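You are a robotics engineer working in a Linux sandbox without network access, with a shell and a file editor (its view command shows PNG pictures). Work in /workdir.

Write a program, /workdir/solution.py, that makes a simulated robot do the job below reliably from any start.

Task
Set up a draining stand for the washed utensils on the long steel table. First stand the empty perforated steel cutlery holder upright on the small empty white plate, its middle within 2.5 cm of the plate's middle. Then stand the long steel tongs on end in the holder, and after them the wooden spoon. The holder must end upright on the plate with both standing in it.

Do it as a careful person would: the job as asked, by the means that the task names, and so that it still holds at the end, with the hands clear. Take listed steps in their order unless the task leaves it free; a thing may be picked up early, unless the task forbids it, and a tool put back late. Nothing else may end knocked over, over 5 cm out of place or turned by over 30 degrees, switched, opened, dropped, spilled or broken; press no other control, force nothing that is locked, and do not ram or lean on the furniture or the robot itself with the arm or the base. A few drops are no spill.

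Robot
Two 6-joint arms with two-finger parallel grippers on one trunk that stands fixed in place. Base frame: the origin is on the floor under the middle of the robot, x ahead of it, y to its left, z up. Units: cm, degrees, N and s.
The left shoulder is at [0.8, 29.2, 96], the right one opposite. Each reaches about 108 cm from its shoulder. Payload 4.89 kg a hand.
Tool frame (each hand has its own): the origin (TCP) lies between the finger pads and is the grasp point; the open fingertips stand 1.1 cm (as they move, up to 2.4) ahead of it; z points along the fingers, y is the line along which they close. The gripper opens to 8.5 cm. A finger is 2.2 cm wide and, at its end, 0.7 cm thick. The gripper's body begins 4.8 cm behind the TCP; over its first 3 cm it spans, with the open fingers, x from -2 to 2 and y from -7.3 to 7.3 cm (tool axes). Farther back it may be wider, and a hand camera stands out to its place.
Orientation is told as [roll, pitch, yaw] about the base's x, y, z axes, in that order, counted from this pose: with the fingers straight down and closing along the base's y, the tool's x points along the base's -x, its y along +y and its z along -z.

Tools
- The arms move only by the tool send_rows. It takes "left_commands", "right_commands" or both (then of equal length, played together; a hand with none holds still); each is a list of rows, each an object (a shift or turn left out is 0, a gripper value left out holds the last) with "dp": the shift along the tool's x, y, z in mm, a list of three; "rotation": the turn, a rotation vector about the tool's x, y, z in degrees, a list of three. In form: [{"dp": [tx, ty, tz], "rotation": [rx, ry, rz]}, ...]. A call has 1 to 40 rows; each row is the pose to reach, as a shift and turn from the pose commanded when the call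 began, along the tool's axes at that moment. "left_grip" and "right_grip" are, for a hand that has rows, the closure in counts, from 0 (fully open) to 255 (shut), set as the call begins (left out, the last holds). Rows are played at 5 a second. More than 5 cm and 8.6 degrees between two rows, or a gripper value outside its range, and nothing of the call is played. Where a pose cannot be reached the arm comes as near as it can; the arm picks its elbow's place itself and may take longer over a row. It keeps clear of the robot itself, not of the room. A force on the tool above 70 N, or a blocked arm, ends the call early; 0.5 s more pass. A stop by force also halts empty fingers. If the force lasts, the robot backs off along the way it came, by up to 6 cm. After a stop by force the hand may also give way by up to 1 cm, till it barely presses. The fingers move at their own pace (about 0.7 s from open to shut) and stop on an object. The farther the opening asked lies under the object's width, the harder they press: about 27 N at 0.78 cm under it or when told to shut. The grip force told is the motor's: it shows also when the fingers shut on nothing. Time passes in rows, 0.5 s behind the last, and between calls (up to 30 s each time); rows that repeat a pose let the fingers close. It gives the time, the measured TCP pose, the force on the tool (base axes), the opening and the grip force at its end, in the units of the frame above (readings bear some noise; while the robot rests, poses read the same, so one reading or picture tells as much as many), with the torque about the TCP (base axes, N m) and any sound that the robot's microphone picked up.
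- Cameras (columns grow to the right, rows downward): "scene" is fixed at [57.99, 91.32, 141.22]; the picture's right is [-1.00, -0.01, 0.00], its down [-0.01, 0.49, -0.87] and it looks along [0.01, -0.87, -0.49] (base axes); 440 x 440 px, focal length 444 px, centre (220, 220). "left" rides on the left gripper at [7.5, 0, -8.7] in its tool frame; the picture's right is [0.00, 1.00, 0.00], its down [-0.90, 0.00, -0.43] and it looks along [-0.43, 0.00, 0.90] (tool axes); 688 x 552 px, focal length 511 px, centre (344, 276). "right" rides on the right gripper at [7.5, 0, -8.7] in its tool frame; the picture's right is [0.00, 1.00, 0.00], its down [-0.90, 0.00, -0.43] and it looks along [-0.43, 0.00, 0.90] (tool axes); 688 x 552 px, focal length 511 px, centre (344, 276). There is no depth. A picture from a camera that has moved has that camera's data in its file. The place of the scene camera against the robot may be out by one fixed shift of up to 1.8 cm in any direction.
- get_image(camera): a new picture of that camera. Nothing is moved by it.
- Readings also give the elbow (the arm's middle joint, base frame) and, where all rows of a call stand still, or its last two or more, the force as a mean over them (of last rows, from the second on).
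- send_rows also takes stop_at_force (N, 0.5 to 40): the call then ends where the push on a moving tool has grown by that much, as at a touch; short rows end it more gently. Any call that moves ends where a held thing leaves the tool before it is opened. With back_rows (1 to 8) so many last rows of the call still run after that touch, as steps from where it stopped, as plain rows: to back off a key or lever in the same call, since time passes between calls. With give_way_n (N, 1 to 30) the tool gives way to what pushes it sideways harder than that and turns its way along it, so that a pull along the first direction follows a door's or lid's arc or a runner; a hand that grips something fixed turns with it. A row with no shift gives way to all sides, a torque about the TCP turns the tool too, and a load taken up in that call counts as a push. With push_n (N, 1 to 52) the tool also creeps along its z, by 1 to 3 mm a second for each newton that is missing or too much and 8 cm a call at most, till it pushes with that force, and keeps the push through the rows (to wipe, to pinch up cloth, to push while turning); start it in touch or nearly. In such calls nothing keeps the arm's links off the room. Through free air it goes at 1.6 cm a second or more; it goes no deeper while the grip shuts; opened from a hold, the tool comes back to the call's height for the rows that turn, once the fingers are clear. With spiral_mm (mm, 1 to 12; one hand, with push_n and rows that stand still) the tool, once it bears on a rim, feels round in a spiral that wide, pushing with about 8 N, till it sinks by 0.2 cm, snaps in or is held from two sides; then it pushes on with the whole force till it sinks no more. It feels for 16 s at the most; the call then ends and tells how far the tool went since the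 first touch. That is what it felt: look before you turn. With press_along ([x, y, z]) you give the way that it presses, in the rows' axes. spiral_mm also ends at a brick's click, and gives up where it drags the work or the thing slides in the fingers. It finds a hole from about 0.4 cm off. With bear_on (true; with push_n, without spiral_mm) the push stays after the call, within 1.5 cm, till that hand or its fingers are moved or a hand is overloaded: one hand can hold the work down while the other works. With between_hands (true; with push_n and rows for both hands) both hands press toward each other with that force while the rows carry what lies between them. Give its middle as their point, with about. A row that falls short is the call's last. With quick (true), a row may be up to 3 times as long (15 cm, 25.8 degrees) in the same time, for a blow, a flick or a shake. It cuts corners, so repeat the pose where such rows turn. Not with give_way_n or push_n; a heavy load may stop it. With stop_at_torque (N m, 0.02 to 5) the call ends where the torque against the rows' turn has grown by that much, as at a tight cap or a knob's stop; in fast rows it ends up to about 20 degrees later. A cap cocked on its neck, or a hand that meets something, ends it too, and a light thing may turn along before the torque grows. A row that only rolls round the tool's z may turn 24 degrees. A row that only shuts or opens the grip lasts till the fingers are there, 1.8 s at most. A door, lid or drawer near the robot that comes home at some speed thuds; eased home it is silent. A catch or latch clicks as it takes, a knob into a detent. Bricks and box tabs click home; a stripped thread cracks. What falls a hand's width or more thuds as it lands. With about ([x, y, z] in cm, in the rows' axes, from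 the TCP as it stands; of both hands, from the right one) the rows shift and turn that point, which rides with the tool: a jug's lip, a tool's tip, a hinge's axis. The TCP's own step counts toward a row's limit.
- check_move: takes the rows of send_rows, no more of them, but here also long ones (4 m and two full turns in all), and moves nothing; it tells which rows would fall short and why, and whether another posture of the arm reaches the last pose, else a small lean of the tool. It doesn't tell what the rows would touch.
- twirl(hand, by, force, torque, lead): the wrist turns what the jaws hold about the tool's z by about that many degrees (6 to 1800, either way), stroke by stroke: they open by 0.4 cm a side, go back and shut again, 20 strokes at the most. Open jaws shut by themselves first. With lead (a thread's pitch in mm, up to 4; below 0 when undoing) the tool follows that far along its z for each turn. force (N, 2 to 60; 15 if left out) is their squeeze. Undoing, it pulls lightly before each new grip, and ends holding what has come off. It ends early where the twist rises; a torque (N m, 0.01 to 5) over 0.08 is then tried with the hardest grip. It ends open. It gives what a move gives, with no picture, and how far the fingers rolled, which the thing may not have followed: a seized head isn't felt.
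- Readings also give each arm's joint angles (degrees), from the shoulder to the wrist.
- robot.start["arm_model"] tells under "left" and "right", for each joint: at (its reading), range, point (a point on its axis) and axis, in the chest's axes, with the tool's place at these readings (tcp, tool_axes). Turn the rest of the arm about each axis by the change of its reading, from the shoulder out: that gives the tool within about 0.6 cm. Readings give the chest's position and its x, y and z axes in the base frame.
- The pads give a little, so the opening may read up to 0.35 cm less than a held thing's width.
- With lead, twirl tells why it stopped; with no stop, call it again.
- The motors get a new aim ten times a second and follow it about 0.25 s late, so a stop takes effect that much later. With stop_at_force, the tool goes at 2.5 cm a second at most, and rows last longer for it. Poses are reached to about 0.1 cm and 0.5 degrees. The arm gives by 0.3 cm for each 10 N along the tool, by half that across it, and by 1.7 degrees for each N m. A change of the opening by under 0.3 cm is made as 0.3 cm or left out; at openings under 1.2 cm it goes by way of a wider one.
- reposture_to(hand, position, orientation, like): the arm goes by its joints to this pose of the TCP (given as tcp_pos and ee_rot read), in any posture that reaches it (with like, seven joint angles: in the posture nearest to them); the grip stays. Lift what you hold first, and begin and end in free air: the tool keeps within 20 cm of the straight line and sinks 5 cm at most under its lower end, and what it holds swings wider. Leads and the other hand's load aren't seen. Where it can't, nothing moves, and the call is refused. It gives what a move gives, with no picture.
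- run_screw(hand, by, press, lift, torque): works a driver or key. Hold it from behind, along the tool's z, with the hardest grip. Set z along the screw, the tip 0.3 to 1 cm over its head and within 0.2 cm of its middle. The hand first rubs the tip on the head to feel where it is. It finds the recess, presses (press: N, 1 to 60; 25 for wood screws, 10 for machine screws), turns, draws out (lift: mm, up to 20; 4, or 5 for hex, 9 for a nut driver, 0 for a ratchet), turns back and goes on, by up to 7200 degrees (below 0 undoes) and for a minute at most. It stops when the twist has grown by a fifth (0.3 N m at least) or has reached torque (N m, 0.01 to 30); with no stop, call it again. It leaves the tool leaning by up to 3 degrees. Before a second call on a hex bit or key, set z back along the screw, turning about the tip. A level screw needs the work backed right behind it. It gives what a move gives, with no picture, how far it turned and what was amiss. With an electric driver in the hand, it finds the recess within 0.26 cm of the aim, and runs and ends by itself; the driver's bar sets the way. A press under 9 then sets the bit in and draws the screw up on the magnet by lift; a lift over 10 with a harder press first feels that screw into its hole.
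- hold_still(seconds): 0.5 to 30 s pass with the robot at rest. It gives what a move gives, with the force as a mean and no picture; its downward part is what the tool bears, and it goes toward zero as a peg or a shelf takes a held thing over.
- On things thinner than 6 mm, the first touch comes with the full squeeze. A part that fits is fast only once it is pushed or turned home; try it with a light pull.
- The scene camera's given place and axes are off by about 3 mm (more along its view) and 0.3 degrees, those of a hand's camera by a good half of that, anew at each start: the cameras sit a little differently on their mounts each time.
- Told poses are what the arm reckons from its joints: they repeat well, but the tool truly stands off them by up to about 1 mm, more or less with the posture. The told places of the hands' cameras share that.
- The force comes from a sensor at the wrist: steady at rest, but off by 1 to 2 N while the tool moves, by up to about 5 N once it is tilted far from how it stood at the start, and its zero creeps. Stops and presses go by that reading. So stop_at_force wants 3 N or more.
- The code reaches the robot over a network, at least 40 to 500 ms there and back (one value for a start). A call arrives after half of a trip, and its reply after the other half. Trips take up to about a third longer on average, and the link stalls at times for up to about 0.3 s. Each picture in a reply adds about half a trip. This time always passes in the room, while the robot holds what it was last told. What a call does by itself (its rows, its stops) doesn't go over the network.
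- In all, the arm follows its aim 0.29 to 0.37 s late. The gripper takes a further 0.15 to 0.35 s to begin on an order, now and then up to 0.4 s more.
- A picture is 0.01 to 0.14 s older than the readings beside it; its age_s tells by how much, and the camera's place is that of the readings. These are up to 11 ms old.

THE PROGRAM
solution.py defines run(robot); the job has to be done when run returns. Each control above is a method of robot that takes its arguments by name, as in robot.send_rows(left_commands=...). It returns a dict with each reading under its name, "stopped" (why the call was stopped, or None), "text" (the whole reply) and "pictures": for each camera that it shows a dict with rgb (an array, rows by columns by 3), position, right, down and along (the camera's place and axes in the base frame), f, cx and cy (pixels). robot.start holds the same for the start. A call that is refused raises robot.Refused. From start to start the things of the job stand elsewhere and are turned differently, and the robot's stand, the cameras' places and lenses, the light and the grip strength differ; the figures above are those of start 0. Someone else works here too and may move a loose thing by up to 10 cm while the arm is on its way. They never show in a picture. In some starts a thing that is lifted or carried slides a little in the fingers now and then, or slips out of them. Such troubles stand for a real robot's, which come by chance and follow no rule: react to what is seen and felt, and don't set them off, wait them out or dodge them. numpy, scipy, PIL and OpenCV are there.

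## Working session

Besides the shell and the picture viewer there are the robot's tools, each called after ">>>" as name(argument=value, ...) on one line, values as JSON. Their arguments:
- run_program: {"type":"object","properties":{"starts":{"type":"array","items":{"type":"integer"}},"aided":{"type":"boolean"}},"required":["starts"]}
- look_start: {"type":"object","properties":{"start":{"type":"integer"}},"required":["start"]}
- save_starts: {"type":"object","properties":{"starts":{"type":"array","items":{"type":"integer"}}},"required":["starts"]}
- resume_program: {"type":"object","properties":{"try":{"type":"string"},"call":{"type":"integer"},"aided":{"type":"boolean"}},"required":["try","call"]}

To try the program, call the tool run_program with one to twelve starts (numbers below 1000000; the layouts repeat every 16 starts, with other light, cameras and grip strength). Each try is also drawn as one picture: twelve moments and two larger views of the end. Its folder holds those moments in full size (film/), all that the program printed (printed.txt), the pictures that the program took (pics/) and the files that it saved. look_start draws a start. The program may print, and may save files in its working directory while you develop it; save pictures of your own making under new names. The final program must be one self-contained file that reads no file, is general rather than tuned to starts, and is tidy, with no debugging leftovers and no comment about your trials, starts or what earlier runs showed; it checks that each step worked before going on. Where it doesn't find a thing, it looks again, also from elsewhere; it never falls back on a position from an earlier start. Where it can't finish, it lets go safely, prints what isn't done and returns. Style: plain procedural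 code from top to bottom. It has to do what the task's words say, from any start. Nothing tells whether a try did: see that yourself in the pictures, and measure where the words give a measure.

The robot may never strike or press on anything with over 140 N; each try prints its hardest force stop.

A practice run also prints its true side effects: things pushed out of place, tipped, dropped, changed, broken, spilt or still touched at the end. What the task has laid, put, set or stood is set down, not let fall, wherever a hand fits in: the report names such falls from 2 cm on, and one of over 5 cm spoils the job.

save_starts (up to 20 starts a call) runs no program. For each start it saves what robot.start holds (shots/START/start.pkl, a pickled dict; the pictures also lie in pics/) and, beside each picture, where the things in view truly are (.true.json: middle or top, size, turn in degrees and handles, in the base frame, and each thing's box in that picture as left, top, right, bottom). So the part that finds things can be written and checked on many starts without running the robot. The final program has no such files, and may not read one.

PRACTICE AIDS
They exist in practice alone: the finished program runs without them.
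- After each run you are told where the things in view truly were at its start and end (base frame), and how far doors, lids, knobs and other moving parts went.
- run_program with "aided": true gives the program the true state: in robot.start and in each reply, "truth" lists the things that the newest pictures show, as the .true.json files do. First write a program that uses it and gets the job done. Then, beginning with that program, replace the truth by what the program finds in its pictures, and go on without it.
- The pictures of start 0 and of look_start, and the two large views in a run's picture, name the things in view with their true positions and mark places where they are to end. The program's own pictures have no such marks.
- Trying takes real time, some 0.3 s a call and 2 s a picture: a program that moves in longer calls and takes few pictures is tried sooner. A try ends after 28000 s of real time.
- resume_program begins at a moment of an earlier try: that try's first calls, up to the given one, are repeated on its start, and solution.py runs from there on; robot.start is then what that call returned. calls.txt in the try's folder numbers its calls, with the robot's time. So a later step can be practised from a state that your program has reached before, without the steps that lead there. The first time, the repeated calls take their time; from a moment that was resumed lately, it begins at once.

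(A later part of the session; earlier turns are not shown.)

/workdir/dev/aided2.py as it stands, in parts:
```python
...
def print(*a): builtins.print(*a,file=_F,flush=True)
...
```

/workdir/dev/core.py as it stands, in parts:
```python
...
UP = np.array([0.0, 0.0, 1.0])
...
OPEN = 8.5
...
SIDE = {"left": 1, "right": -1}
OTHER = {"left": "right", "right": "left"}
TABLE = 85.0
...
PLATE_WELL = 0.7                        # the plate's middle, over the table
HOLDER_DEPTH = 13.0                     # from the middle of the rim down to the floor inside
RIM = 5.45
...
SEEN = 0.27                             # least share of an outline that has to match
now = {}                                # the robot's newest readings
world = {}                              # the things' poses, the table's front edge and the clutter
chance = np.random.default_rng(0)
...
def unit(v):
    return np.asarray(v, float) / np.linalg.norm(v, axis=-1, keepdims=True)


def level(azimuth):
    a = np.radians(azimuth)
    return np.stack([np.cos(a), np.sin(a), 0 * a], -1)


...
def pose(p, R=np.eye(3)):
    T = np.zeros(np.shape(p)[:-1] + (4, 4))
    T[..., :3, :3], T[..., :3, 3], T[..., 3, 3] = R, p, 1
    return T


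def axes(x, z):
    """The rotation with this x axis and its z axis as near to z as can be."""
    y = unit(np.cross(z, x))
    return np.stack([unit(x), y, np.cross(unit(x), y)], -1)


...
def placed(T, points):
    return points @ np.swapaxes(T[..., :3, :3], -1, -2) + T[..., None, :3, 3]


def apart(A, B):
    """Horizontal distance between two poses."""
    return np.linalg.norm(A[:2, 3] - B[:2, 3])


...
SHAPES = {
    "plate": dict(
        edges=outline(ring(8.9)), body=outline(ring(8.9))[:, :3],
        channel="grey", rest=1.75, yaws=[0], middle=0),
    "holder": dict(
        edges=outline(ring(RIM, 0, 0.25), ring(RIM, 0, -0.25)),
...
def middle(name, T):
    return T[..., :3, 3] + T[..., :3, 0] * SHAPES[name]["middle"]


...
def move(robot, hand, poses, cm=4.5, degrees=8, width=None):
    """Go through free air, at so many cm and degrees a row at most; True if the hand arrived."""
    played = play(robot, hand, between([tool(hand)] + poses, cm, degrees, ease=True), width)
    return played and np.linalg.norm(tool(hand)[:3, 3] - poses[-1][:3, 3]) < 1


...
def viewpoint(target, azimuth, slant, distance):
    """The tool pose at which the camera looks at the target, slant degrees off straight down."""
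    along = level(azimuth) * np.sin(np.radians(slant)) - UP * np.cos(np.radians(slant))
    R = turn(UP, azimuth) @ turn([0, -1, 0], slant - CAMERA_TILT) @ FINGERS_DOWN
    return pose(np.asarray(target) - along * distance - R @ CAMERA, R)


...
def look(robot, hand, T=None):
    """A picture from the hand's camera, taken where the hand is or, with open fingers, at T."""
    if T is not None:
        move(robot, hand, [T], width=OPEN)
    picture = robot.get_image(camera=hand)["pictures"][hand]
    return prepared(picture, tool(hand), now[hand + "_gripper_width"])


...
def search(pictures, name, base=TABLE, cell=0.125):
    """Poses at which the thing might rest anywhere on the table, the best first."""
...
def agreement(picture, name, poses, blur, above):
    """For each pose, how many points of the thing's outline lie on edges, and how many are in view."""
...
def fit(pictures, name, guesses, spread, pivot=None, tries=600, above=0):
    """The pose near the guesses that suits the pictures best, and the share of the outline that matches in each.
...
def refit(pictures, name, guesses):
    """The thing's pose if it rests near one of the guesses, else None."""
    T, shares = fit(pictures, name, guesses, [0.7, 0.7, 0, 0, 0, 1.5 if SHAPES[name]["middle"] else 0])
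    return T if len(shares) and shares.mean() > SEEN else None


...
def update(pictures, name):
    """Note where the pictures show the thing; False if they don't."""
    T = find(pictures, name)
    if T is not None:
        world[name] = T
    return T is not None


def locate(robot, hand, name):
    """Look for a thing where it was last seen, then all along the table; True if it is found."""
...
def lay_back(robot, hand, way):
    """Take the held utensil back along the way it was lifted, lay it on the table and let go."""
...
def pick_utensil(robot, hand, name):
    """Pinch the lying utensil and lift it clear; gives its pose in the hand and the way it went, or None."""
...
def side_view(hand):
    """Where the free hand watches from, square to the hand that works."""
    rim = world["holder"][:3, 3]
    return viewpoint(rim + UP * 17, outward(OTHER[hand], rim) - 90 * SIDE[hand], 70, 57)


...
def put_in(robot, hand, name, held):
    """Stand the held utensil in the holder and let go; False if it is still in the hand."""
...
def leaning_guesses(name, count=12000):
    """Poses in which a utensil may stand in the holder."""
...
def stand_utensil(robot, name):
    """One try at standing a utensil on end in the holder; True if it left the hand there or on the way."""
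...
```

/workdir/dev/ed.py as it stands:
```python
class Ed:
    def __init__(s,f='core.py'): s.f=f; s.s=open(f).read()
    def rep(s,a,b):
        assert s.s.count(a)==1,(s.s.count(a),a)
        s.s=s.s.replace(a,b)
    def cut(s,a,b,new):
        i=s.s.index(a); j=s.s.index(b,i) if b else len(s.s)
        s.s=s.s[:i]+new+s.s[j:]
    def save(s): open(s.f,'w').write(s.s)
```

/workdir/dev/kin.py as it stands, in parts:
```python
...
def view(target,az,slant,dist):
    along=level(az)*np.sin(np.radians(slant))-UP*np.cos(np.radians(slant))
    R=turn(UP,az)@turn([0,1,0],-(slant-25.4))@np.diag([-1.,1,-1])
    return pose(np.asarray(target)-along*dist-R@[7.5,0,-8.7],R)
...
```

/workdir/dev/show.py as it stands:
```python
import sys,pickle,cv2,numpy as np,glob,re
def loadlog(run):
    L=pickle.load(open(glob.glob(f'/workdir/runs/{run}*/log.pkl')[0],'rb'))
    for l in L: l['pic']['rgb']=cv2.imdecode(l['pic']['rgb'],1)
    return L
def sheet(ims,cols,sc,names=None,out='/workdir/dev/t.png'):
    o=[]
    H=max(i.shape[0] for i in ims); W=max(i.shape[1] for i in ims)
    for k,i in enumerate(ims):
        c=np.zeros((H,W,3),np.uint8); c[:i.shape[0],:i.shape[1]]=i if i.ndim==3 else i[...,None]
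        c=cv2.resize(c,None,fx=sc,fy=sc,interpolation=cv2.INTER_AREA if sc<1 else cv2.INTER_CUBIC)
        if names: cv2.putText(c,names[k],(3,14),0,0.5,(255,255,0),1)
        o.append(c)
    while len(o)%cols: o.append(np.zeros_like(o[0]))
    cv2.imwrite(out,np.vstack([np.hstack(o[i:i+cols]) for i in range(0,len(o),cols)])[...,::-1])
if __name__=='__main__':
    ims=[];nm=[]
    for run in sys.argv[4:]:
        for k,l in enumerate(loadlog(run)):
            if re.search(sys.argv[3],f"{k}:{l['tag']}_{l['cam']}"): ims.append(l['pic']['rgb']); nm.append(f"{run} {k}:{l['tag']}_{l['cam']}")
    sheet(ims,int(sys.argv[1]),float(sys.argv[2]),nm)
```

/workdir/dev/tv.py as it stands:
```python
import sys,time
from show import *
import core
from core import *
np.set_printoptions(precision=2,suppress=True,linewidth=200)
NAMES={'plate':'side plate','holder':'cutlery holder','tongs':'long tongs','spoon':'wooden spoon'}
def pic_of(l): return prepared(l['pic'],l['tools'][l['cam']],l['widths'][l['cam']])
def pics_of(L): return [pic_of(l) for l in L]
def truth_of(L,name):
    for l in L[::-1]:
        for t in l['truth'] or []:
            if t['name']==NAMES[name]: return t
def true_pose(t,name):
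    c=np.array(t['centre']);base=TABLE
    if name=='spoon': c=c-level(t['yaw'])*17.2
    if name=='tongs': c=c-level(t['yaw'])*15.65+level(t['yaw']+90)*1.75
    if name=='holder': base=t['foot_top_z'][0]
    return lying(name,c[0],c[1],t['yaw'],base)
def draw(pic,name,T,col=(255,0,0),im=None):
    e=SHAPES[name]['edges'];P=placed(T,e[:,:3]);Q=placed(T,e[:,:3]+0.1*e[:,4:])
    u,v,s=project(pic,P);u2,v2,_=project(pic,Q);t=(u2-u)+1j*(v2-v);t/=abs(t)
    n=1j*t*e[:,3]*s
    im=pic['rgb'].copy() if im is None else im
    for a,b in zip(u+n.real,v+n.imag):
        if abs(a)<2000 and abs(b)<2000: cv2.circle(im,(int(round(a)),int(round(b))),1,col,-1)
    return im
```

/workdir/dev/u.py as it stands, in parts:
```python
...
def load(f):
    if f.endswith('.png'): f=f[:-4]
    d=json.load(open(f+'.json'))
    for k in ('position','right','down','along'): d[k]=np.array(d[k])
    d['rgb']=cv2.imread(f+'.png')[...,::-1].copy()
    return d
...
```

```bash
cd /workdir/dev; cat > /tmp/e5.py <<'EOF'
import sys; sys.path.insert(0,'/workdir/dev')
from ed import Ed
e=Ed()
e.rep('''    """For each pose, how many points of the thing's outline lie on edges, and how many are in view."""''',
'''    """For each pose and each point of the thing's outline, how well it lies on an edge and whether it is in view."""''')
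e.rep('''    match = -((found[..., 0] - 1j * found[..., 1]) * along ** 2).real
    return match.sum(1), found[..., 2].sum(1)
''','''    return -((found[..., 0] - 1j * found[..., 1]) * along ** 2).real, found[..., 2]
''')
e.rep('''        match, visible = np.stack([agreement(picture, name, poses, blur, above) for picture in pictures], 1)
''','''        match, visible = np.stack([np.sum(agreement(picture, name, poses, blur, above), -1) for picture in pictures], 1)
''')
e.save()
EOF
python3 /tmp/e5.py; cat > t13.py <<'EOF'
from tv import *
import glob,os
from multiprocessing import Pool
def halves(ps,name,T):
    m,v=np.sum([agreement(p,name,T[None],1.2,0) for p in ps],0)[:,0]
    e=SHAPES[name]['edges']; side=e[:,1]+e[:,3]>0; top=e[:,0]>16
    return [round(float(m[k].sum()/(v[k].sum()+3)),2) for k in (side&top,side&~top,~side&top,~side&~top)]
def job(run):
    L=loadlog(run); out=[]
    idx=[i for i,l in enumerate(L) if l['tag']=='locate']
    for i in idx[::2]:
        ps=pics_of(L[i:i+2]); world.update(L[i]['world'])
        for name in ('tongs','spoon'):
            g=search(ps,name); T,sh=fit(ps,name,g,[0.7,0.7,0,0,0,1.5])
            t=truth_of(L[:i+2],name); ok=t['foot_top_z'][1]<90 and np.linalg.norm(middle(name,true_pose(t,name))-middle(name,T))<2
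            if ok or (len(sh) and sh.mean()>0.2): out.append(f"{name} {'TRUE ' if ok else 'false'} {run} {i} {sh} {halves(ps,name,T)}")
    return out
runs=[os.path.basename(r) for r in sorted(glob.glob('../runs/01[125]_*')+glob.glob('../runs/029*'))]
with Pool(4) as p: print('\n'.join(sorted(sum(p.map(job,runs),[]))))
EOF
nproc; OMP_NUM_THREADS=1 python3 t13.py
```

```text
2
spoon TRUE  011_start32 103 [0.66 0.67] [0.67, 0.68, 0.61, 0.62]
spoon TRUE  011_start32 114 [0.65 0.66] [0.66, 0.67, 0.6, 0.62]
spoon TRUE  011_start32 125 [0.65 0.66] [0.66, 0.68, 0.61, 0.61]
spoon TRUE  011_start32 136 [0.65 0.67] [0.66, 0.67, 0.61, 0.62]
spoon TRUE  011_start32 147 [0.66 0.66] [0.65, 0.68, 0.61, 0.62]
spoon TRUE  011_start32 70 [0.66 0.67] [0.66, 0.69, 0.61, 0.62]
spoon TRUE  011_start32 81 [0.66 0.67] [0.66, 0.68, 0.61, 0.62]
spoon TRUE  011_start32 92 [0.65 0.66] [0.66, 0.67, 0.61, 0.61]
spoon TRUE  012_start32 49 [0.64 0.67] [0.65, 0.68, 0.6, 0.62]
spoon TRUE  015_start32 46 [0.66 0.67] [0.67, 0.7, 0.6, 0.61]
spoon TRUE  015_start33 34 [0.61 0.58] [0.61, 0.51, 0.64, 0.54]
spoon TRUE  015_start34 31 [0.62 0.65] [0.66, 0.67, 0.57, 0.58]
spoon TRUE  029_start32 34 [0.65 0.66] [0.66, 0.67, 0.6, 0.62]
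spoon TRUE  029_start35 37 [0.61 0.64] [0.62, 0.66, 0.61, 0.55]
spoon TRUE  029_start36 34 [0.66 0.65] [0.69, 0.62, 0.67, 0.56]
spoon TRUE  029_start37 17 [0.57 0.52] [0.6, 0.57, 0.43, 0.57]
spoon TRUE  029_start37 38 [0.56 0.59] [0.52, 0.69, 0.4, 0.62]
spoon TRUE  029_start37 43 [0.55 0.58] [0.48, 0.69, 0.4, 0.63]
spoon TRUE  029_start38 17 [0.62 0.71] [0.68, 0.64, 0.65, 0.55]
spoon TRUE  029_start38 35 [0.66 0.65] [0.69, 0.64, 0.66, 0.56]
spoon TRUE  029_start39 45 [0.58 0.53] [0.58, 0.0, 0.55, 0.0]
spoon false 011_start32 30 [0.19 0.27] [0.29, 0.38, 0.06, 0.2]
spoon false 011_start32 41 [0.23 0.25] [0.25, 0.31, 0.12, 0.26]
spoon false 011_start32 52 [0.31 0.1 ] [0.19, 0.5, 0.03, 0.09]
spoon false 012_start32 26 [0.25 0.24] [0.24, 0.3, 0.15, 0.28]
spoon false 012_start32 30 [0.2  0.27] [0.27, 0.34, 0.08, 0.22]
spoon false 012_start32 35 [0.22 0.24] [0.2, 0.07, 0.15, 0.44]
spoon false 012_start32 40 [0.34 0.09] [0.23, 0.5, 0.07, 0.06]
spoon false 015_start32 29 [0.2  0.26] [0.27, 0.34, 0.08, 0.22]
spoon false 015_start32 33 [0.25 0.24] [0.24, 0.29, 0.14, 0.28]
spoon false 015_start32 38 [0.32 0.12] [0.21, 0.48, 0.08, 0.11]
spoon false 015_start33 26 [0.22 0.24] [0.21, 0.32, 0.23, 0.16]
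spoon false 029_start32 26 [0.23 0.24] [0.19, 0.35, 0.27, 0.13]
spoon false 029_start35 29 [0.25 0.23] [0.21, 0.37, 0.24, 0.13]
spoon false 029_start36 26 [0.21 0.2 ] [0.2, 0.28, 0.21, 0.11]
spoon false 029_start37 30 [0.22 0.19] [0.18, 0.3, 0.23, 0.09]
spoon false 029_start38 27 [0.32 0.09] [0.15, 0.2, 0.17, 0.28]
spoon false 029_start39 23 [0.21 0.2 ] [0.18, 0.3, 0.23, 0.1]
spoon false 029_start39 47 [0.34 0.16] [0.31, 0.43, 0.13, 0.1]
spoon false 029_start39 49 [0.34 0.16] [0.29, 0.42, 0.15, 0.11]
tongs TRUE  011_start32 30 [0.44 0.52] [0.48, 0.46, 0.48, 0.48]
tongs TRUE  011_start32 41 [0.42 0.52] [0.46, 0.48, 0.47, 0.45]
tongs TRUE  011_start32 52 [0.41 0.55] [0.47, 0.5, 0.49, 0.44]
tongs TRUE  011_start32 63 [0.44 0.54] [0.47, 0.51, 0.47, 0.47]
tongs TRUE  012_start32 26 [0.44 0.52] [0.48, 0.47, 0.47, 0.48]
tongs TRUE  012_start32 30 [0.52 0.44] [0.47, 0.49, 0.5, 0.44]
tongs TRUE  012_start32 35 [0.43 0.5 ] [0.45, 0.33, 0.53, 0.52]
tongs TRUE  012_start32 40 [0.44 0.49] [0.46, 0.32, 0.53, 0.52]
tongs TRUE  015_start32 29 [0.45 0.52] [0.48, 0.47, 0.48, 0.48]
tongs TRUE  015_start32 33 [0.51 0.45] [0.48, 0.48, 0.5, 0.44]
tongs TRUE  015_start32 38 [0.48 0.54] [0.47, 0.48, 0.51, 0.53]
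tongs TRUE  015_start33 26 [0.47 0.48] [0.47, 0.44, 0.48, 0.48]
tongs TRUE  015_start34 23 [0.47 0.47] [0.46, 0.43, 0.5, 0.47]
tongs TRUE  029_start32 26 [0.44 0.53] [0.47, 0.47, 0.49, 0.48]
tongs TRUE  029_start35 29 [0.43 0.53] [0.45, 0.48, 0.49, 0.48]
tongs TRUE  029_start36 26 [0.47 0.54] [0.47, 0.49, 0.53, 0.51]
tongs TRUE  029_start37 30 [0.43 0.46] [0.43, 0.41, 0.47, 0.45]
tongs TRUE  029_start38 27 [0.45 0.47] [0.43, 0.41, 0.5, 0.46]
tongs TRUE  029_start39 23 [0.45 0.46] [0.43, 0.42, 0.48, 0.47]
tongs TRUE  029_start39 28 [0.46 0.46] [0.46, 0.43, 0.46, 0.46]
tongs TRUE  029_start39 33 [0.44 0.42] [0.48, 0.4, 0.49, 0.34]
tongs false 011_start32 103 [0.35 0.42] [0.46, 0.65, 0.36, 0.05]
tongs false 011_start32 114 [0.32 0.43] [0.5, 0.61, 0.3, 0.1]
tongs false 011_start32 125 [0.36 0.41] [0.51, 0.62, 0.31, 0.11]
tongs false 011_start32 136 [0.33 0.4 ] [0.43, 0.62, 0.29, 0.1]
tongs false 011_start32 147 [0.34 0.42] [0.51, 0.61, 0.3, 0.1]
tongs false 011_start32 70 [0.3  0.42] [0.51, 0.53, 0.29, 0.1]
tongs false 011_start32 81 [0.34 0.41] [0.47, 0.62, 0.35, 0.05]
tongs false 011_start32 92 [0.34 0.43] [0.51, 0.62, 0.36, 0.05]
tongs false 012_start32 49 [0.37 0.41] [0.5, 0.64, 0.32, 0.09]
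tongs false 015_start32 46 [0.31 0.38] [0.43, 0.56, 0.29, 0.1]
tongs false 015_start33 34 [0.27 0.36] [0.4, 0.48, 0.28, 0.09]
tongs false 015_start34 31 [0.26 0.26] [0.32, 0.5, 0.02, 0.2]
tongs false 029_start32 34 [0.34 0.41] [0.5, 0.61, 0.29, 0.1]
tongs false 029_start35 37 [0.3  0.34] [0.2, 0.31, 0.43, 0.31]
tongs false 029_start36 34 [0.27 0.39] [0.46, 0.46, 0.28, 0.11]
tongs false 029_start37 17 [0.28 0.34] [0.47, 0.56, 0.05, 0.22]
tongs false 029_start37 38 [0.29 0.22] [0.36, 0.48, 0.04, 0.14]
tongs false 029_start37 43 [0.29 0.23] [0.36, 0.48, 0.04, 0.14]
tongs false 029_start38 17 [0.25 0.34] [0.43, 0.36, 0.3, 0.09]
tongs false 029_start38 35 [0.24 0.35] [0.41, 0.4, 0.27, 0.08]
tongs false 029_start39 45 [0.29 0.31] [0.13, 0.15, 0.52, 0.38]
tongs false 029_start39 47 [0.25 0.38] [0.1, 0.18, 0.51, 0.44]
tongs false 029_start39 49 [0.24 0.41] [0.12, 0.17, 0.53, 0.45]
```

```bash
cd /workdir/dev; cat > t14.py <<'EOF'
from tv import *
L=loadlog('029_start39')
world.update(L[41]['world'])
# true pose from hinge axis and pivot
ax=unit([0.93,-0.37,0]); piv=np.array([72.0,-8.7,86.7])
def guesses(name,count):
    rim=world["holder"][:3,3]
    foot=rim-UP*HOLDER_DEPTH+level(chance.uniform(0,360,count))*3.8*np.minimum(np.sqrt(1.5*chance.random((count,1))),1)
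    side=chance.uniform(0,360,count)
    mouth=rim+level(side)*chance.normal(3.5,0.3,(count,1))
    return pose(foot,axes(mouth-foot,level(chance.uniform(0,360,count))))
def quarters(ps,name,T,above,split=23):
    e=SHAPES[name]['edges']; m,v=np.sum([agreement(p,name,T[None],1.2,above) for p in ps],0)[:,0]
    q=2*(e[:,0]>split)+(e[:,1]+e[:,3]>0)
    return np.bincount(q,m)/(np.bincount(q,v)+3)
rim=world['holder'][2,3]
for a,b in ((39,41),(41,43),(43,45),(39,43),(39,45)):
    ps=pics_of(L[a:b])
    for rep in range(4):
        t=time.time()
        T,sh=fit(ps,'tongs',guesses('tongs',15000),[0.8,0.4,0.4,15,2.5,2.5],tries=1500,above=rim)
        T,sh=fit(ps,'tongs',T,[3,0.1,0.1,5,0.3,0.3],tries=1500,above=rim)
        print(a,b,T[:3,3],T[:3,0],T[:3,2],sh,quarters(ps,'tongs',T,rim),'%.1f'%(time.time()-t))
EOF
python3 t14.py
```

```text
39 41 [71.61 -8.4  87.7 ] [-0.21 -0.49  0.84] [ 0.97 -0.04  0.22] [0.31 0.38] [0.29 0.36 0.38 0.32] 1.6
39 41 [70.88 -8.65 85.83] [-0.14 -0.35  0.93] [-0.93  0.37 -0.  ] [0.44 0.57] [0.42 0.35 0.63 0.52] 1.5
39 41 [71.5  -8.16 87.8 ] [-0.21 -0.5   0.84] [ 0.98 -0.05  0.21] [0.31 0.39] [0.3  0.36 0.37 0.33] 1.3
39 41 [71.68 -9.74 85.55] [-0.13 -0.38  0.91] [-0.35 -0.85 -0.4 ] [0.39 0.25] [0.19 0.41 0.19 0.44] 1.3
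41 43 [69.3  -9.25 90.13] [-0.29 -0.22  0.93] [ 0.56 -0.83 -0.02] [0.32 0.33] [0.38 0.38 0.05 0.44] 1.4
41 43 [70.41 -8.45 87.03] [-0.3  -0.23  0.92] [-0.88  0.44 -0.18] [0.35 0.35] [0.26 0.4  0.31 0.39] 1.3
41 43 [70.32 -8.41 87.01] [-0.3  -0.23  0.93] [-0.88  0.44 -0.18] [0.35 0.36] [0.27 0.4  0.32 0.39] 1.3
41 43 [70.39 -8.37 87.01] [-0.3  -0.23  0.92] [-0.88  0.43 -0.18] [0.36 0.35] [0.26 0.4  0.31 0.39] 1.3
43 45 [71.32 -9.64 85.5 ] [-0.15 -0.32  0.94] [-0.93  0.36 -0.03] [0.41 0.39] [0.45 0.38 0.36 0.38] 1.3
43 45 [71.26 -9.09 85.61] [-0.15 -0.33  0.93] [-0.93  0.37 -0.02] [0.43 0.42] [0.49 0.37 0.39 0.4 ] 1.5
43 45 [71.69 -8.97 84.82] [-0.06 -0.39  0.92] [-0.88 -0.41 -0.23] [0.26 0.41] [0.37 0.41 0.33 0.22] 1.3
43 45 [ 71.36 -10.27  85.51] [-0.16 -0.29  0.95] [-0.93  0.38 -0.04] [0.41 0.34] [0.46 0.37 0.26 0.39] 1.3
39 43 [70.83 -8.32 85.87] [-0.14 -0.36  0.92] [-0.93  0.37  0.  ] [0.45 0.56 0.45 0.39] [0.45 0.4  0.57 0.42] 2.7
39 43 [70.87 -8.31 85.85] [-0.14 -0.36  0.92] [-0.93  0.37  0.  ] [0.45 0.57 0.45 0.38] [0.46 0.4  0.56 0.42] 2.8
39 43 [70.74 -8.17 85.91] [-0.14 -0.37  0.92] [-0.93  0.37  0.01] [0.45 0.54 0.45 0.39] [0.45 0.39 0.56 0.42] 2.7
39 43 [71.44 -8.04 86.7 ] [-0.31 -0.25  0.92] [-0.35  0.93  0.14] [0.19 0.18 0.29 0.33] [0.18 0.25 0.28 0.27] 2.7
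39 45 [70.71 -8.5  85.69] [-0.13 -0.35  0.93] [-0.93  0.37  0.01] [0.42 0.55 0.4  0.4  0.43 0.24] [0.4  0.37 0.5  0.38] 4.1
39 45 [71.08 -8.45 85.77] [-0.14 -0.35  0.92] [-0.93  0.37 -0.  ] [0.42 0.57 0.4  0.36 0.43 0.35] [0.44 0.37 0.5  0.39] 4.0
39 45 [72.29 -8.98 85.86] [-0.22 -0.33  0.92] [ 0.92 -0.39  0.08] [0.33 0.29 0.42 0.29 0.35 0.19] [0.29 0.35 0.29 0.33] 4.0
39 45 [72.25 -8.82 85.92] [-0.22 -0.33  0.92] [ 0.92 -0.39  0.08] [0.33 0.3  0.42 0.3  0.34 0.17] [0.27 0.35 0.3  0.34] 4.1
```

```bash
cd /workdir/dev; cat > /tmp/e6.py <<'EOF'
import sys; sys.path.insert(0,'/workdir/dev')
from ed import Ed
e=Ed()
e.cut('def find(','def update(','''def whole(pictures, name, T):
    """Whether each quarter of a utensil's outline matches, so that it isn't some other long edge."""
    edges = SHAPES[name]["edges"]
    quarter = 2 * (edges[:, 0] > 16) + (edges[:, 1] + edges[:, 3] > 0)
    match, visible = np.sum([agreement(picture, name, T[None], 1.2, 0) for picture in pictures], 0)[:, 0]
    return min(np.bincount(quarter, match) / (np.bincount(quarter, visible) + 3)) > 0.9 * SEEN


def find(pictures, name):
    """The pose of a thing that rests on the table, or of the holder on the plate; None if it isn't seen."""
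    if name == "holder" and "plate" in world:
        guesses = search(pictures, name, TABLE + PLATE_WELL)
        if apart(guesses[0], world["plate"]) < 6:
            return refit(pictures, name, guesses)
    T = refit(pictures, name, search(pictures, name))
    return T if T is None or name not in UTENSILS or whole(pictures, name, T) else None


''')
e.rep('''OTHER = {"left": "right", "right": "left"}
''','''OTHER = {"left": "right", "right": "left"}
UTENSILS = ("tongs", "spoon")
''')
e.rep('''[0.7, 0.7, 0, 0, 0, 1.5 if SHAPES[name]["middle"] else 0]''','''[0.7, 0.7, 0, 0, 0, 1.5 * (name in UTENSILS)]''')
e.rep('''for name in ("tongs", "spoon") if name not in inside]''','''for name in UTENSILS if name not in inside]''')
e.cut('def leaning_guesses(','def stand_utensil(','''def leaning_guesses(name, count=12000):
    """Poses in which a utensil may stand in the holder, most of them with the foot at the wall or leaning on the rim."""
    rim = world["holder"][:3, 3]
    at_foot, at_mouth, facing = level(chance.uniform(0, 360, (3, count)))
    foot = rim - UP * HOLDER_DEPTH + at_foot * 3.8 * np.minimum(np.sqrt(chance.uniform(0, 1.5, (count, 1))), 1)
    reach = chance.normal(SHAPES[name]["leans_at"], 0.25, (count, 1)) * np.minimum(chance.uniform(0.2, 5, (count, 1)), 1)
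    return pose(foot, axes(rim + at_mouth * reach - foot, facing))


def fit_standing(pictures, name, guesses):
    """The mean share of the utensil's outline that matches over the holder's rim, and its pose there."""
    rim = world["holder"][:3, 3]
    T, _ = fit(pictures, name, guesses, [0.8, 0.4, 0.4, 15, 2.5, 2.5], tries=1500, above=rim[2])
    T, shares = fit(pictures, name, T, [3, 0.1, 0.1, 60 if name == "spoon" else 5, 0.3, 0.3], tries=1500, above=rim[2])
    foot = T[:3, 3] - rim + UP * HOLDER_DEPTH
    standing = np.linalg.norm(foot[:2]) < RIM and abs(foot[2]) < 5 and T[2, 0] > 0.75
    return shares.mean() if standing and sum(shares > SEEN) >= 2 else 0, T


def stands_in_holder(pictures, name):
    """Whether the pictures show the utensil standing on the holder's floor; notes its pose if so."""
    fits = [fit_standing(pictures, name, guesses) for guesses in [world[name]] + [leaning_guesses(name) for _ in range(3)]]
    share, T = max(fits, key=lambda found: found[0])
    if share < SEEN * (1 + 0.9 / len(pictures)):
        return False
    world[name] = T
    return True


def inspect(robot, names):
    """Look at the stand with both hands, again from elsewhere if need be; gives those utensils that stand in it."""
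    found, pictures = [], []
    for azimuth, slant in ((55, 55), (30, 65), (75, 45)):
        target = world["plate"][:3, 3] + UP * 17
        pictures += [look(robot, hand, viewpoint(target, -azimuth * SIDE[hand], slant, 50)) for hand in SIDE]
        unseen = [name for name in ("plate", "holder") if not update(pictures[-2:], name)]
        found += [name for name in names if name not in found and stands_in_holder(pictures, name)]
        if not unseen and len(found) == len(names):
            break
    for name in unseen:
        locate(robot, "left", name)
    return found


''')
e.rep('''middle=16.5, pinch=(0.1, 0.6)),''','''middle=16.5, pinch=(0.1, 0.6), leans_at=3.5),''')
e.rep('''middle=17.8, pinch=(1.2, 2.0)),''','''middle=17.8, pinch=(1.2, 2.0), leans_at=4.3),''')
e.rep('''the opening at which the fingers hold the thing.
''','''the opening at which the fingers hold the thing,
# "leans_at" how far from the holder's middle a utensil passes the rim that it leans on.
''')
e.save()
EOF
python3 /tmp/e6.py; cat > t15.py <<'EOF'
from tv import *
import glob,os
from multiprocessing import Pool
def job(run):
    L=loadlog(run); out=[]; i=0; groups=[]
    while i<len(L):
        j=i
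        while j<len(L) and L[j]['tag']=='inspect': j+=1
        if j>i: groups.append((i,j))
        i=j+1
    for i,j in groups[:5]:
        for n in range(2,min(j-i,6)+1,2):
            ps=pics_of(L[i:i+n]); world.update(L[i]['world']); update(ps[-2:],'plate'); update(ps[-2:],'holder')
            for name in UTENSILS:
                t=truth_of(L[:i+n],name); ins=t['foot_top_z'][1]>105
                fits=[fit_standing(ps,name,g) for g in [world[name]]+[leaning_guesses(name) for _ in range(3)]]
                s,T=max(fits,key=lambda f:f[0])
                if ins or s>0.2: out.append(f"{name} {'IN ' if ins else 'out'} n={n} {run} {i} {np.array([f[0] for f in fits])} err {np.linalg.norm(placed(T,np.array([[17.2 if name=='spoon' else 15.7,0,0]]))[0]-t['centre']):.1f}")
    return out
runs=[os.path.basename(r) for r in sorted(glob.glob('../runs/01[125]_*')+glob.glob('../runs/029*'))]
with Pool(2) as p: print('\n'.join(sorted(sum(p.map(job,runs),[]))))
EOF
OMP_NUM_THREADS=1 timeout 560 python3 t15.py
```

```text
spoon IN  n=2 012_start32 57 [0.58 0.58 0.58 0.58] err 0.4
spoon IN  n=2 015_start32 52 [0.61 0.61 0.61 0.61] err 0.3
spoon IN  n=2 015_start33 40 [0.59 0.57 0.58 0.59] err 0.8
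spoon IN  n=2 015_start34 37 [0.55 0.55 0.55 0.55] err 0.4
spoon IN  n=2 029_start32 40 [0.58 0.58 0.56 0.56] err 0.8
spoon IN  n=2 029_start35 43 [0.59 0.59 0.59 0.58] err 1.1
spoon IN  n=2 029_start36 40 [0.61 0.61 0.61 0.61] err 0.7
spoon IN  n=2 029_start37 49 [0.64 0.64 0.64 0.64] err 0.2
spoon IN  n=2 029_start38 41 [0.   0.54 0.54 0.54] err 0.4
spoon IN  n=4 012_start32 57 [0.58 0.58 0.58 0.58] err 0.4
spoon IN  n=6 012_start32 57 [0.53 0.53 0.53 0.53] err 0.3
tongs IN  n=2 012_start32 47 [0.5 0.5 0.5 0.4] err 2.0
tongs IN  n=2 012_start32 57 [0.49 0.   0.39 0.49] err 2.0
tongs IN  n=2 015_start32 44 [0.52 0.   0.38 0.52] err 2.0
tongs IN  n=2 015_start32 52 [0.52 0.52 0.   0.44] err 2.0
tongs IN  n=2 015_start33 32 [0.49 0.39 0.39 0.39] err 2.0
tongs IN  n=2 015_start33 40 [0.49 0.   0.49 0.  ] err 2.0
tongs IN  n=2 015_start34 29 [0.5  0.41 0.49 0.5 ] err 2.1
tongs IN  n=2 015_start34 37 [0.51 0.39 0.37 0.38] err 2.1
tongs IN  n=2 029_start32 32 [0.51 0.   0.   0.4 ] err 2.0
tongs IN  n=2 029_start32 40 [0.54 0.   0.45 0.  ] err 2.0
tongs IN  n=2 029_start35 35 [0.55 0.4  0.42 0.4 ] err 1.9
tongs IN  n=2 029_start35 43 [0.55 0.   0.44 0.43] err 1.9
tongs IN  n=2 029_start36 32 [0.55 0.41 0.36 0.55] err 1.8
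tongs IN  n=2 029_start36 40 [0.5  0.   0.49 0.47] err 1.8
tongs IN  n=2 029_start37 36 [0.55 0.   0.38 0.38] err 1.8
tongs IN  n=2 029_start37 49 [0.54 0.36 0.54 0.  ] err 1.8
tongs IN  n=2 029_start38 33 [0.51 0.   0.   0.4 ] err 1.7
tongs IN  n=2 029_start38 41 [0.5  0.37 0.5  0.5 ] err 1.8
tongs IN  n=2 029_start39 39 [0.   0.32 0.   0.  ] err 1.6
tongs IN  n=4 012_start32 57 [0.52 0.52 0.52 0.52] err 2.0
tongs IN  n=4 029_start39 39 [0.   0.46 0.46 0.46] err 1.7
tongs IN  n=6 012_start32 57 [0.51 0.51 0.51 0.51] err 2.0
tongs IN  n=6 029_start39 39 [0.   0.43 0.43 0.43] err 1.7
```

```bash
cd /workdir/dev; cat > /tmp/e7.py <<'EOF'
import sys; sys.path.insert(0,'/workdir/dev')
from ed import Ed
e=Ed()
e.rep('SEEN * (1 + 0.9 / len(pictures))','SEEN * (1 + 1.3 / len(pictures))')
e.cut('''    wide_end = spots[''','''    return [places[order[k]]''','''    foot_in, top_in = [spots[:, end, 0].min(1) - world["edge"] for end in (body[:, 0] < 2, body[:, 0] > 24)]
    cost = 0.15 * np.hypot(dx, dy) + 0.02 * abs(yaw) - 5 * np.minimum(gaps.min(1), 1.7) - 2 * gaps.mean(1)
    cost += 2 * np.maximum(0, 1.2 - foot_in) + 2 * np.maximum(0, 4 - top_in)
    order = [k for k in np.argsort(cost) if gaps[k].min() > 1 and top_in[k] > 0]
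''')
e.cut('def stand_utensil(','# ------','''def stand_utensil(robot, name):
    """One try at standing a utensil on end in the holder; True if it may be in there now."""
    hand = "left" if middle(name, world[name])[1] > world["holder"][1, 3] else "right"
    move(robot, OTHER[hand], [side_view(OTHER[hand])], width=OPEN)
    if not locate(robot, hand, name):
        return True
    picked = pick_utensil(robot, hand, name)
    if not picked:
        return False
    held, way = picked
    if put_in(robot, hand, name, held):
        return True
    lay_back(robot, hand, way)
    return False


''')
e.save()
EOF
python3 /tmp/e7.py; python3 t8.py 015_start32 | cut -c1-220 | sed 's/drag.*then/drag/' | head -8; python3 t8.py 015_start33 | cut -c1-220| sed 's/drag.*then/drag/' | head -8; cd ..; for r in runs/029*; do echo $r; grep -c "plan_pick" $r/out.txt; grep -E "reach_down.*False|ERR|left the tool|heard|lay_back|plan_drag" $r/out.txt | cut -c1-170; done
```

```text
[-0.02  0.04  0.  ]
0 0 0 G [ 68.69 -46.48  88.03] roll 15 handgap 1.0 com 4.5 tg 0.9 yaw -81 y -22.9 1.5s
0.4 0 0 G [ 69.09 -46.48  88.03] roll 15 handgap 0.6 com 4.4 tg 1.0 yaw -81 y -22.9 1.4s
-1.7 3 -6 G [ 67.25 -46.01  87.63] roll 0 handgap 1.0 com 4.3 tg 1.4 yaw -81 y -23.9 1.1s
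3.4 6.7 -8 drag G [ 65.8  -39.65  87.92] roll 10 handgap 1.5 com 4.5 tg 1.1 yaw -80 y -23.2 2.6s
0 8 0 drag G [ 65.8  -38.35  87.92] roll 10 handgap 1.2 com 4.5 tg 1.1 yaw -80 y -22.9 2.4s
0 8 -12 G [ 67.74 -40.84  88.03] roll 15 handgap 0.9 com 4.5 tg 0.9 yaw -81 y -22.9 1.2s
2 6 10 drag G [ 65.8  -40.35  87.92] roll 10 handgap 1.7 com 4.5 tg 1.1 yaw -80 y -22.9 2.7s
[4.98 0.04 0.  ]
0 0 0 G [ 68.69 -46.48  88.03] roll 15 handgap 1.0 com 4.5 tg 1.6 yaw -81 y -23.9 1.5s
0.4 0 0 G [ 69.09 -46.48  88.03] roll 15 handgap 0.6 com 4.4 tg 1.7 yaw -81 y -23.9 1.6s
-1.7 3 -6 G [ 67.25 -44.51  87.63] roll 0 handgap 0.5 com 4.3 tg 1.9 yaw -81 y -23.9 1.3s
3.4 6.7 -8 drag G [ 65.3  -39.65  87.92] roll 10 handgap 2.0 com 4.5 tg 1.6 yaw -80 y -23.2 3.1s
0 8 0 drag G [ 65.3  -38.35  87.92] roll 10 handgap 1.7 com 4.5 tg 1.5 yaw -80 y -22.9 2.7s
0 8 -12 drag G [ 65.3  -38.35  87.92] roll 10 handgap 1.7 com 4.5 tg 1.5 yaw -80 y -22.9 2.6s
2 6 10 drag G [ 65.3  -40.35  87.92] roll 10 handgap 2.1 com 4.5 tg 1.5 yaw -80 y -22.9 3.0s
runs/029_start32
2
runs/029_start35
2
runs/029_start36
2
t=107.0 l [82.54, -8.59, 114.82] [-4.9, -21.6, -32.6] w 3.49 F [0.1, -0.1, 1.1]  ERR 6.2 q [22.8, 60.2, 0.0, 4.7, 85.5, 81.5, -9.2]  
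runs/029_start37
3
  reach_down['left', 'holder'] -> False cpu 0.2 ([67.0, 2.9, 91.8], 17.0, 0, [85.0, 98.5])
t=107.4 l [74.5, -14.86, 119.86] [-5.9, -23.2, -49.2] w 3.48 F [0.4, 0.5, -0.5]  ERR 1.2 q [27.2, 57.1, 0.0, 3.0, 79.6, 76.1, -20.7]  
t=228.5 l [76.57, 40.66, 110.82] [15.7, 19.3, -79.7] w 0.0 F [0.1, -0.3, 1.2]   STOP stopped in row 15 (left hand): the held thing left the tool; the comma ['heard: thud'
runs/029_start38
2
  reach_down['left', 'holder'] -> False cpu 0.2 ([76.4, 12.9, 91.8], -89.0, 0, [85.0, 98.5])
runs/029_start39
10
t=118.6 r [60.94, -43.55, 90.58] [16.1, 19.6, -72.3] w 0.0 F [-1.5, -0.1, 0.1]   STOP stopped in row 4 (right hand): the held thing left the tool; the comma 
t=157.1 r [61.45, -46.08, 101.83] [16.1, 19.1, -73.5] w 0.0 F [-1.8, -0.3, 0.8]   STOP stopped in row 10 (right hand): the held thing left the tool; the comm 
t=256.1 l [58.05, -10.31, 124.97] [-0.1, -1.3, 0.1] w 8.52 F [0.6, 0.7, -0.1]  ERR 6.8 q [34.9, 47.8, 0.0, 3.8, 52.6, 90.7, 34.9]  
  plan_drag['left', 'tongs'] -> None cpu 0.0
  plan_drag['right', 'tongs'] -> None cpu 0.0
  reach_down['right', 'tongs'] -> False cpu 0.1 ([67.9, -15.4, 99.8], -112.0, 90, [84.4, 115.3])
```

```bash
cd /workdir; python3 - <<'EOF'
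import json,glob,os,numpy as np
for d in sorted(glob.glob('shots/*'),key=lambda s:int(s.split('/')[1])):
    tr={}
    for f in glob.glob(d+'/**/*.true.json',recursive=True):
        j=json.load(open(f)); j=j if isinstance(j,list) else j.get('things',j)
        for t in j: tr.setdefault(t['name'],t)
    g=lambda n:(tr[n]['centre'][:2],tr[n].get('yaw')) if n in tr else None
    p=g('side plate')[0];h=g('cutlery holder')[0]
    print(d,p,h,g('wooden spoon'),g('long tongs'),'L->plate %.0f R->holder %.0f'%(np.hypot(p[0]-.8,p[1]-29.2),np.hypot(h[0]-.8,h[1]+29.2)))
EOF
grep -v "^  pic" runs/029_start36/out.txt | sed -n 21,58p | cut -c1-170
```

```text
shots/0 [75.6, -5.1] [82.0, 16.2] ([71.0, 30.8], -90.0) ([69.4, -42.7], -77.0) L->plate 82 R->holder 93
shots/1 [81.6, -0.3] [87.5, 19.7] ([76.0, 30.8], -90.0) ([74.4, -42.7], -77.0) L->plate 86 R->holder 100
shots/2 [80.5, -15.3] [87.0, 11.0] ([81.6, 36.7], -85.0) ([74.4, -42.7], -77.0) L->plate 91 R->holder 95
shots/3 [74.0, -10.0] [76.6, 12.7] ([64.0, 21.8], 95.0) ([64.4, -42.7], -77.0) L->plate 83 R->holder 87
shots/4 [80.2, -12.8] [83.4, 11.3] ([71.0, 25.8], -90.0) ([69.4, -47.7], -77.0) L->plate 90 R->holder 92
shots/5 [71.1, -18.1] [71.5, 9.6] ([76.9, 43.8], -85.0) ([64.4, -47.7], -77.0) L->plate 85 R->holder 81
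shots/6 [67.1, -19.9] [77.0, 6.0] ([66.0, 25.8], -90.0) ([64.4, -47.7], -77.0) L->plate 83 R->holder 84
shots/7 [70.7, -11.8] [77.0, 11.0] ([66.0, 30.8], -90.0) ([64.4, -42.7], -77.0) L->plate 81 R->holder 86
shots/8 [75.8, -13.3] [81.3, 16.1] ([71.0, 30.8], -90.0) ([69.4, -42.7], -77.0) L->plate 86 R->holder 92
shots/9 [69.2, -16.4] [64.4, 5.2] ([75.4, 32.4], -102.0) ([64.4, -47.7], -77.0) L->plate 82 R->holder 72
shots/10 [76.0, -13.1] [82.0, 6.0] ([69.2, 28.3], -98.0) ([69.4, -47.7], -77.0) L->plate 86 R->holder 89
shots/11 [69.4, -11.9] [76.8, 8.8] ([71.4, 39.9], -115.0) ([64.4, -42.7], -77.0) L->plate 80 R->holder 85
shots/12 [75.6, -1.2] [82.7, 30.7] ([71.0, 30.8], -90.0) ([69.4, -42.7], -77.0) L->plate 81 R->holder 101
shots/13 [82.6, -3.5] [87.6, 26.3] ([74.9, 37.0], -93.0) ([74.4, -42.7], -77.0) L->plate 88 R->holder 103
shots/14 [74.3, -14.7] [82.5, 18.9] ([69.1, 19.4], -95.0) ([69.4, -42.7], -77.0) L->plate 86 R->holder 95
shots/15 [79.3, -7.8] [82.0, 11.0] ([81.3, 36.9], -103.0) ([69.4, -42.7], -77.0) L->plate 87 R->holder 91
t=55.5 r [70.99, -26.86, 122.08] [-0.1, -14.7, 65.0] w 8.53 F [-0.6, -0.1, -0.1]    
  reachable['left'] -> True cpu 0.0
t=59.0 l [85.23, 16.52, 119.19] [-4.3, -25.1, -19.5] w 4.52 F [-0.2, 0.1, 1.3]    
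t=60.8 l [85.16, 16.42, 112.13] [-5.0, -24.8, -19.7] w 4.52 F [-0.5, -0.1, 1.7]    
  fit['holder'] -> [<[83.69 11.29 98.3 ] x[1. 0. 0.]>,[0.56]] cpu 0.0 ([83.4, 11.3, 91.8], 4.0, 0, [85.0, 98.5])
t=63.7 l [85.22, 16.41, 102.0] [-4.9, -25.2, -19.2] w 4.52 F [-0.2, -0.3, 1.3]    
  fit['holder'] -> [<[83.48 11.59 98.3 ] x[1. 0. 0.]>,[0.44]] cpu 0.0 ([83.4, 11.3, 91.8], 4.0, 0, [85.0, 98.5])
t=68.0 l [85.3, 16.61, 97.07] [-4.4, -25.0, -20.0] w 4.52 F [-0.7, -0.1, 1.6] {'stop_at_force': 4}   
  fit['holder'] -> [<[84.21 10.85 98.3 ] x[1. 0. 0.]>,[0.37]] cpu 0.0 ([83.4, 11.3, 91.8], 4.0, 0, [85.0, 98.5])
  reach_down['left', 'holder'] -> True cpu 0.2 ([83.4, 11.3, 91.8], 4.0, 0, [85.0, 98.5])
t=71.5 l [85.31, 16.61, 97.12] [-4.2, -25.0, -20.0] w 0.71 F [0.2, 0.4, 2.1]    
t=73.9 l [85.35, 16.63, 100.56] [-4.2, -25.0, -20.0] w 0.71 F [-0.2, 0.0, -0.5]    
t=78.7 l [83.16, -8.11, 100.86] [-4.4, -24.7, -34.3] w 0.69 F [-0.2, 0.0, -0.3]    
t=80.9 r [62.48, -19.84, 122.0] [0.1, -14.9, 35.4] w 8.53 F [-0.1, -0.1, 0.1]    
t=83.8 r [70.93, -26.88, 122.0] [-0.1, -14.4, 65.0] w 8.53 F [-0.3, 0.5, 0.2]    
  fit['plate'] -> [<[ 80.03 -13.09  86.75] x[1. 0. 0.]>,[0.36 0.41]] cpu 0.2 ([80.2, -12.8, 85.9], -82.0, 0, [85.0, 86.8])
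  fit['holder'] -> [<[ 80.43 -12.41 102.33] x[ 0.79 -0.62  0.06]>,[0.55 0.52]] cpu 0.3 ([80.4, -12.4, 95.5], -9.0, 2, [88.5, 102.5])
t=87.0 l [82.55, -8.7, 100.5] [-5.2, -21.6, -32.5] w 0.69 F [0.4, 0.3, -0.1]    
t=89.2 r [62.54, -20.39, 121.99] [0.0, -14.5, 34.9] w 8.53 F [-0.3, 0.3, -0.3]    
t=92.2 r [70.98, -27.57, 121.98] [0.2, -14.8, 65.2] w 8.53 F [-0.4, 0.1, -0.1]    
  fit['plate'] -> [<[ 79.99 -13.06  86.75] x[1. 0. 0.]>,[0.38 0.37]] cpu 0.2 ([80.2, -12.8, 85.9], -82.0, 0, [85.0, 86.8])
  fit['holder'] -> [<[ 80.06 -13.09 101.94] x[ 0.78 -0.63  0.  ]>,[0.49 0.45]] cpu 0.2 ([79.6, -13.0, 95.2], -8.0, 2, [88.2, 102.3])
t=100.2 l [82.56, -8.68, 97.93] [-5.4, -21.8, -32.4] w 0.69 F [0.2, -0.6, 2.1] {'stop_at_force': 4}  STOP stopped in row 26 (left hand): the force on the tool changed by 
  carry_holder['left'] -> None cpu 1.3
t=103.0 l [82.56, -8.68, 97.93] [-5.0, -21.6, -32.6] w 3.49 F [0.1, -0.6, 1.3]    
t=105.0 l [82.54, -8.69, 101.91] [-4.9, -21.6, -32.6] w 3.49 F [0.2, 0.0, 0.6]    
t=107.0 l [82.54, -8.59, 114.82] [-4.9, -21.6, -32.6] w 3.49 F [0.1, -0.1, 1.1]  ERR 6.2 q [22.8, 60.2, 0.0, 4.7, 85.5, 81.5, -9.2]  
t=110.2 l [62.83, 11.75, 128.55] [-0.2, -29.8, -55.4] w 8.53 F [0.8, -0.2, 1.6]    
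t=112.8 r [62.73, -37.77, 128.53] [0.0, -29.7, 55.2] w 8.53 F [-1.1, 0.5, 0.3]    
  fit['plate'] -> [<[ 80.05 -12.68  86.75] x[1. 0. 0.]>,[0.48 0.26]] cpu 0.2 ([80.2, -12.8, 85.9], -82.0, 0, [85.0, 86.8])
  fit['holder'] -> [<[ 79.51 -12.93  99.  ] x[1. 0. 0.]>,[0.46 0.5 ]] cpu 0.2 ([79.5, -12.9, 92.5], -9.0, 0, [85.7, 99.2])
  inspect[] -> [] cpu 0.5
t=116.3 l [63.94, 26.28, 134.61] [0.3, -44.8, -68.2] w 8.53 F [-0.4, -0.7, 1.7]    
t=119.8 r [60.22, -43.18, 124.03] [0.2, -5.5, -0.2] w 8.53 F [0.1, 0.0, 0.3]    
t=122.4 r [66.62, -53.31, 126.4] [-0.1, 4.4, -0.1] w 8.53 F [-0.4, -0.1, -0.2]    
  fit['tongs'] -> [<[ 67.86 -31.98  85.8 ] x[ 0.23 -0.97  0.  ]>,[0.47 0.54]] cpu 0.3 ([69.4, -47.7, 86.3], -77.0, 0, [85.0, 87.6])
  locate['right', 'tongs'] -> True cpu 2.0
  reachable['right'] -> True cpu 0.0
```

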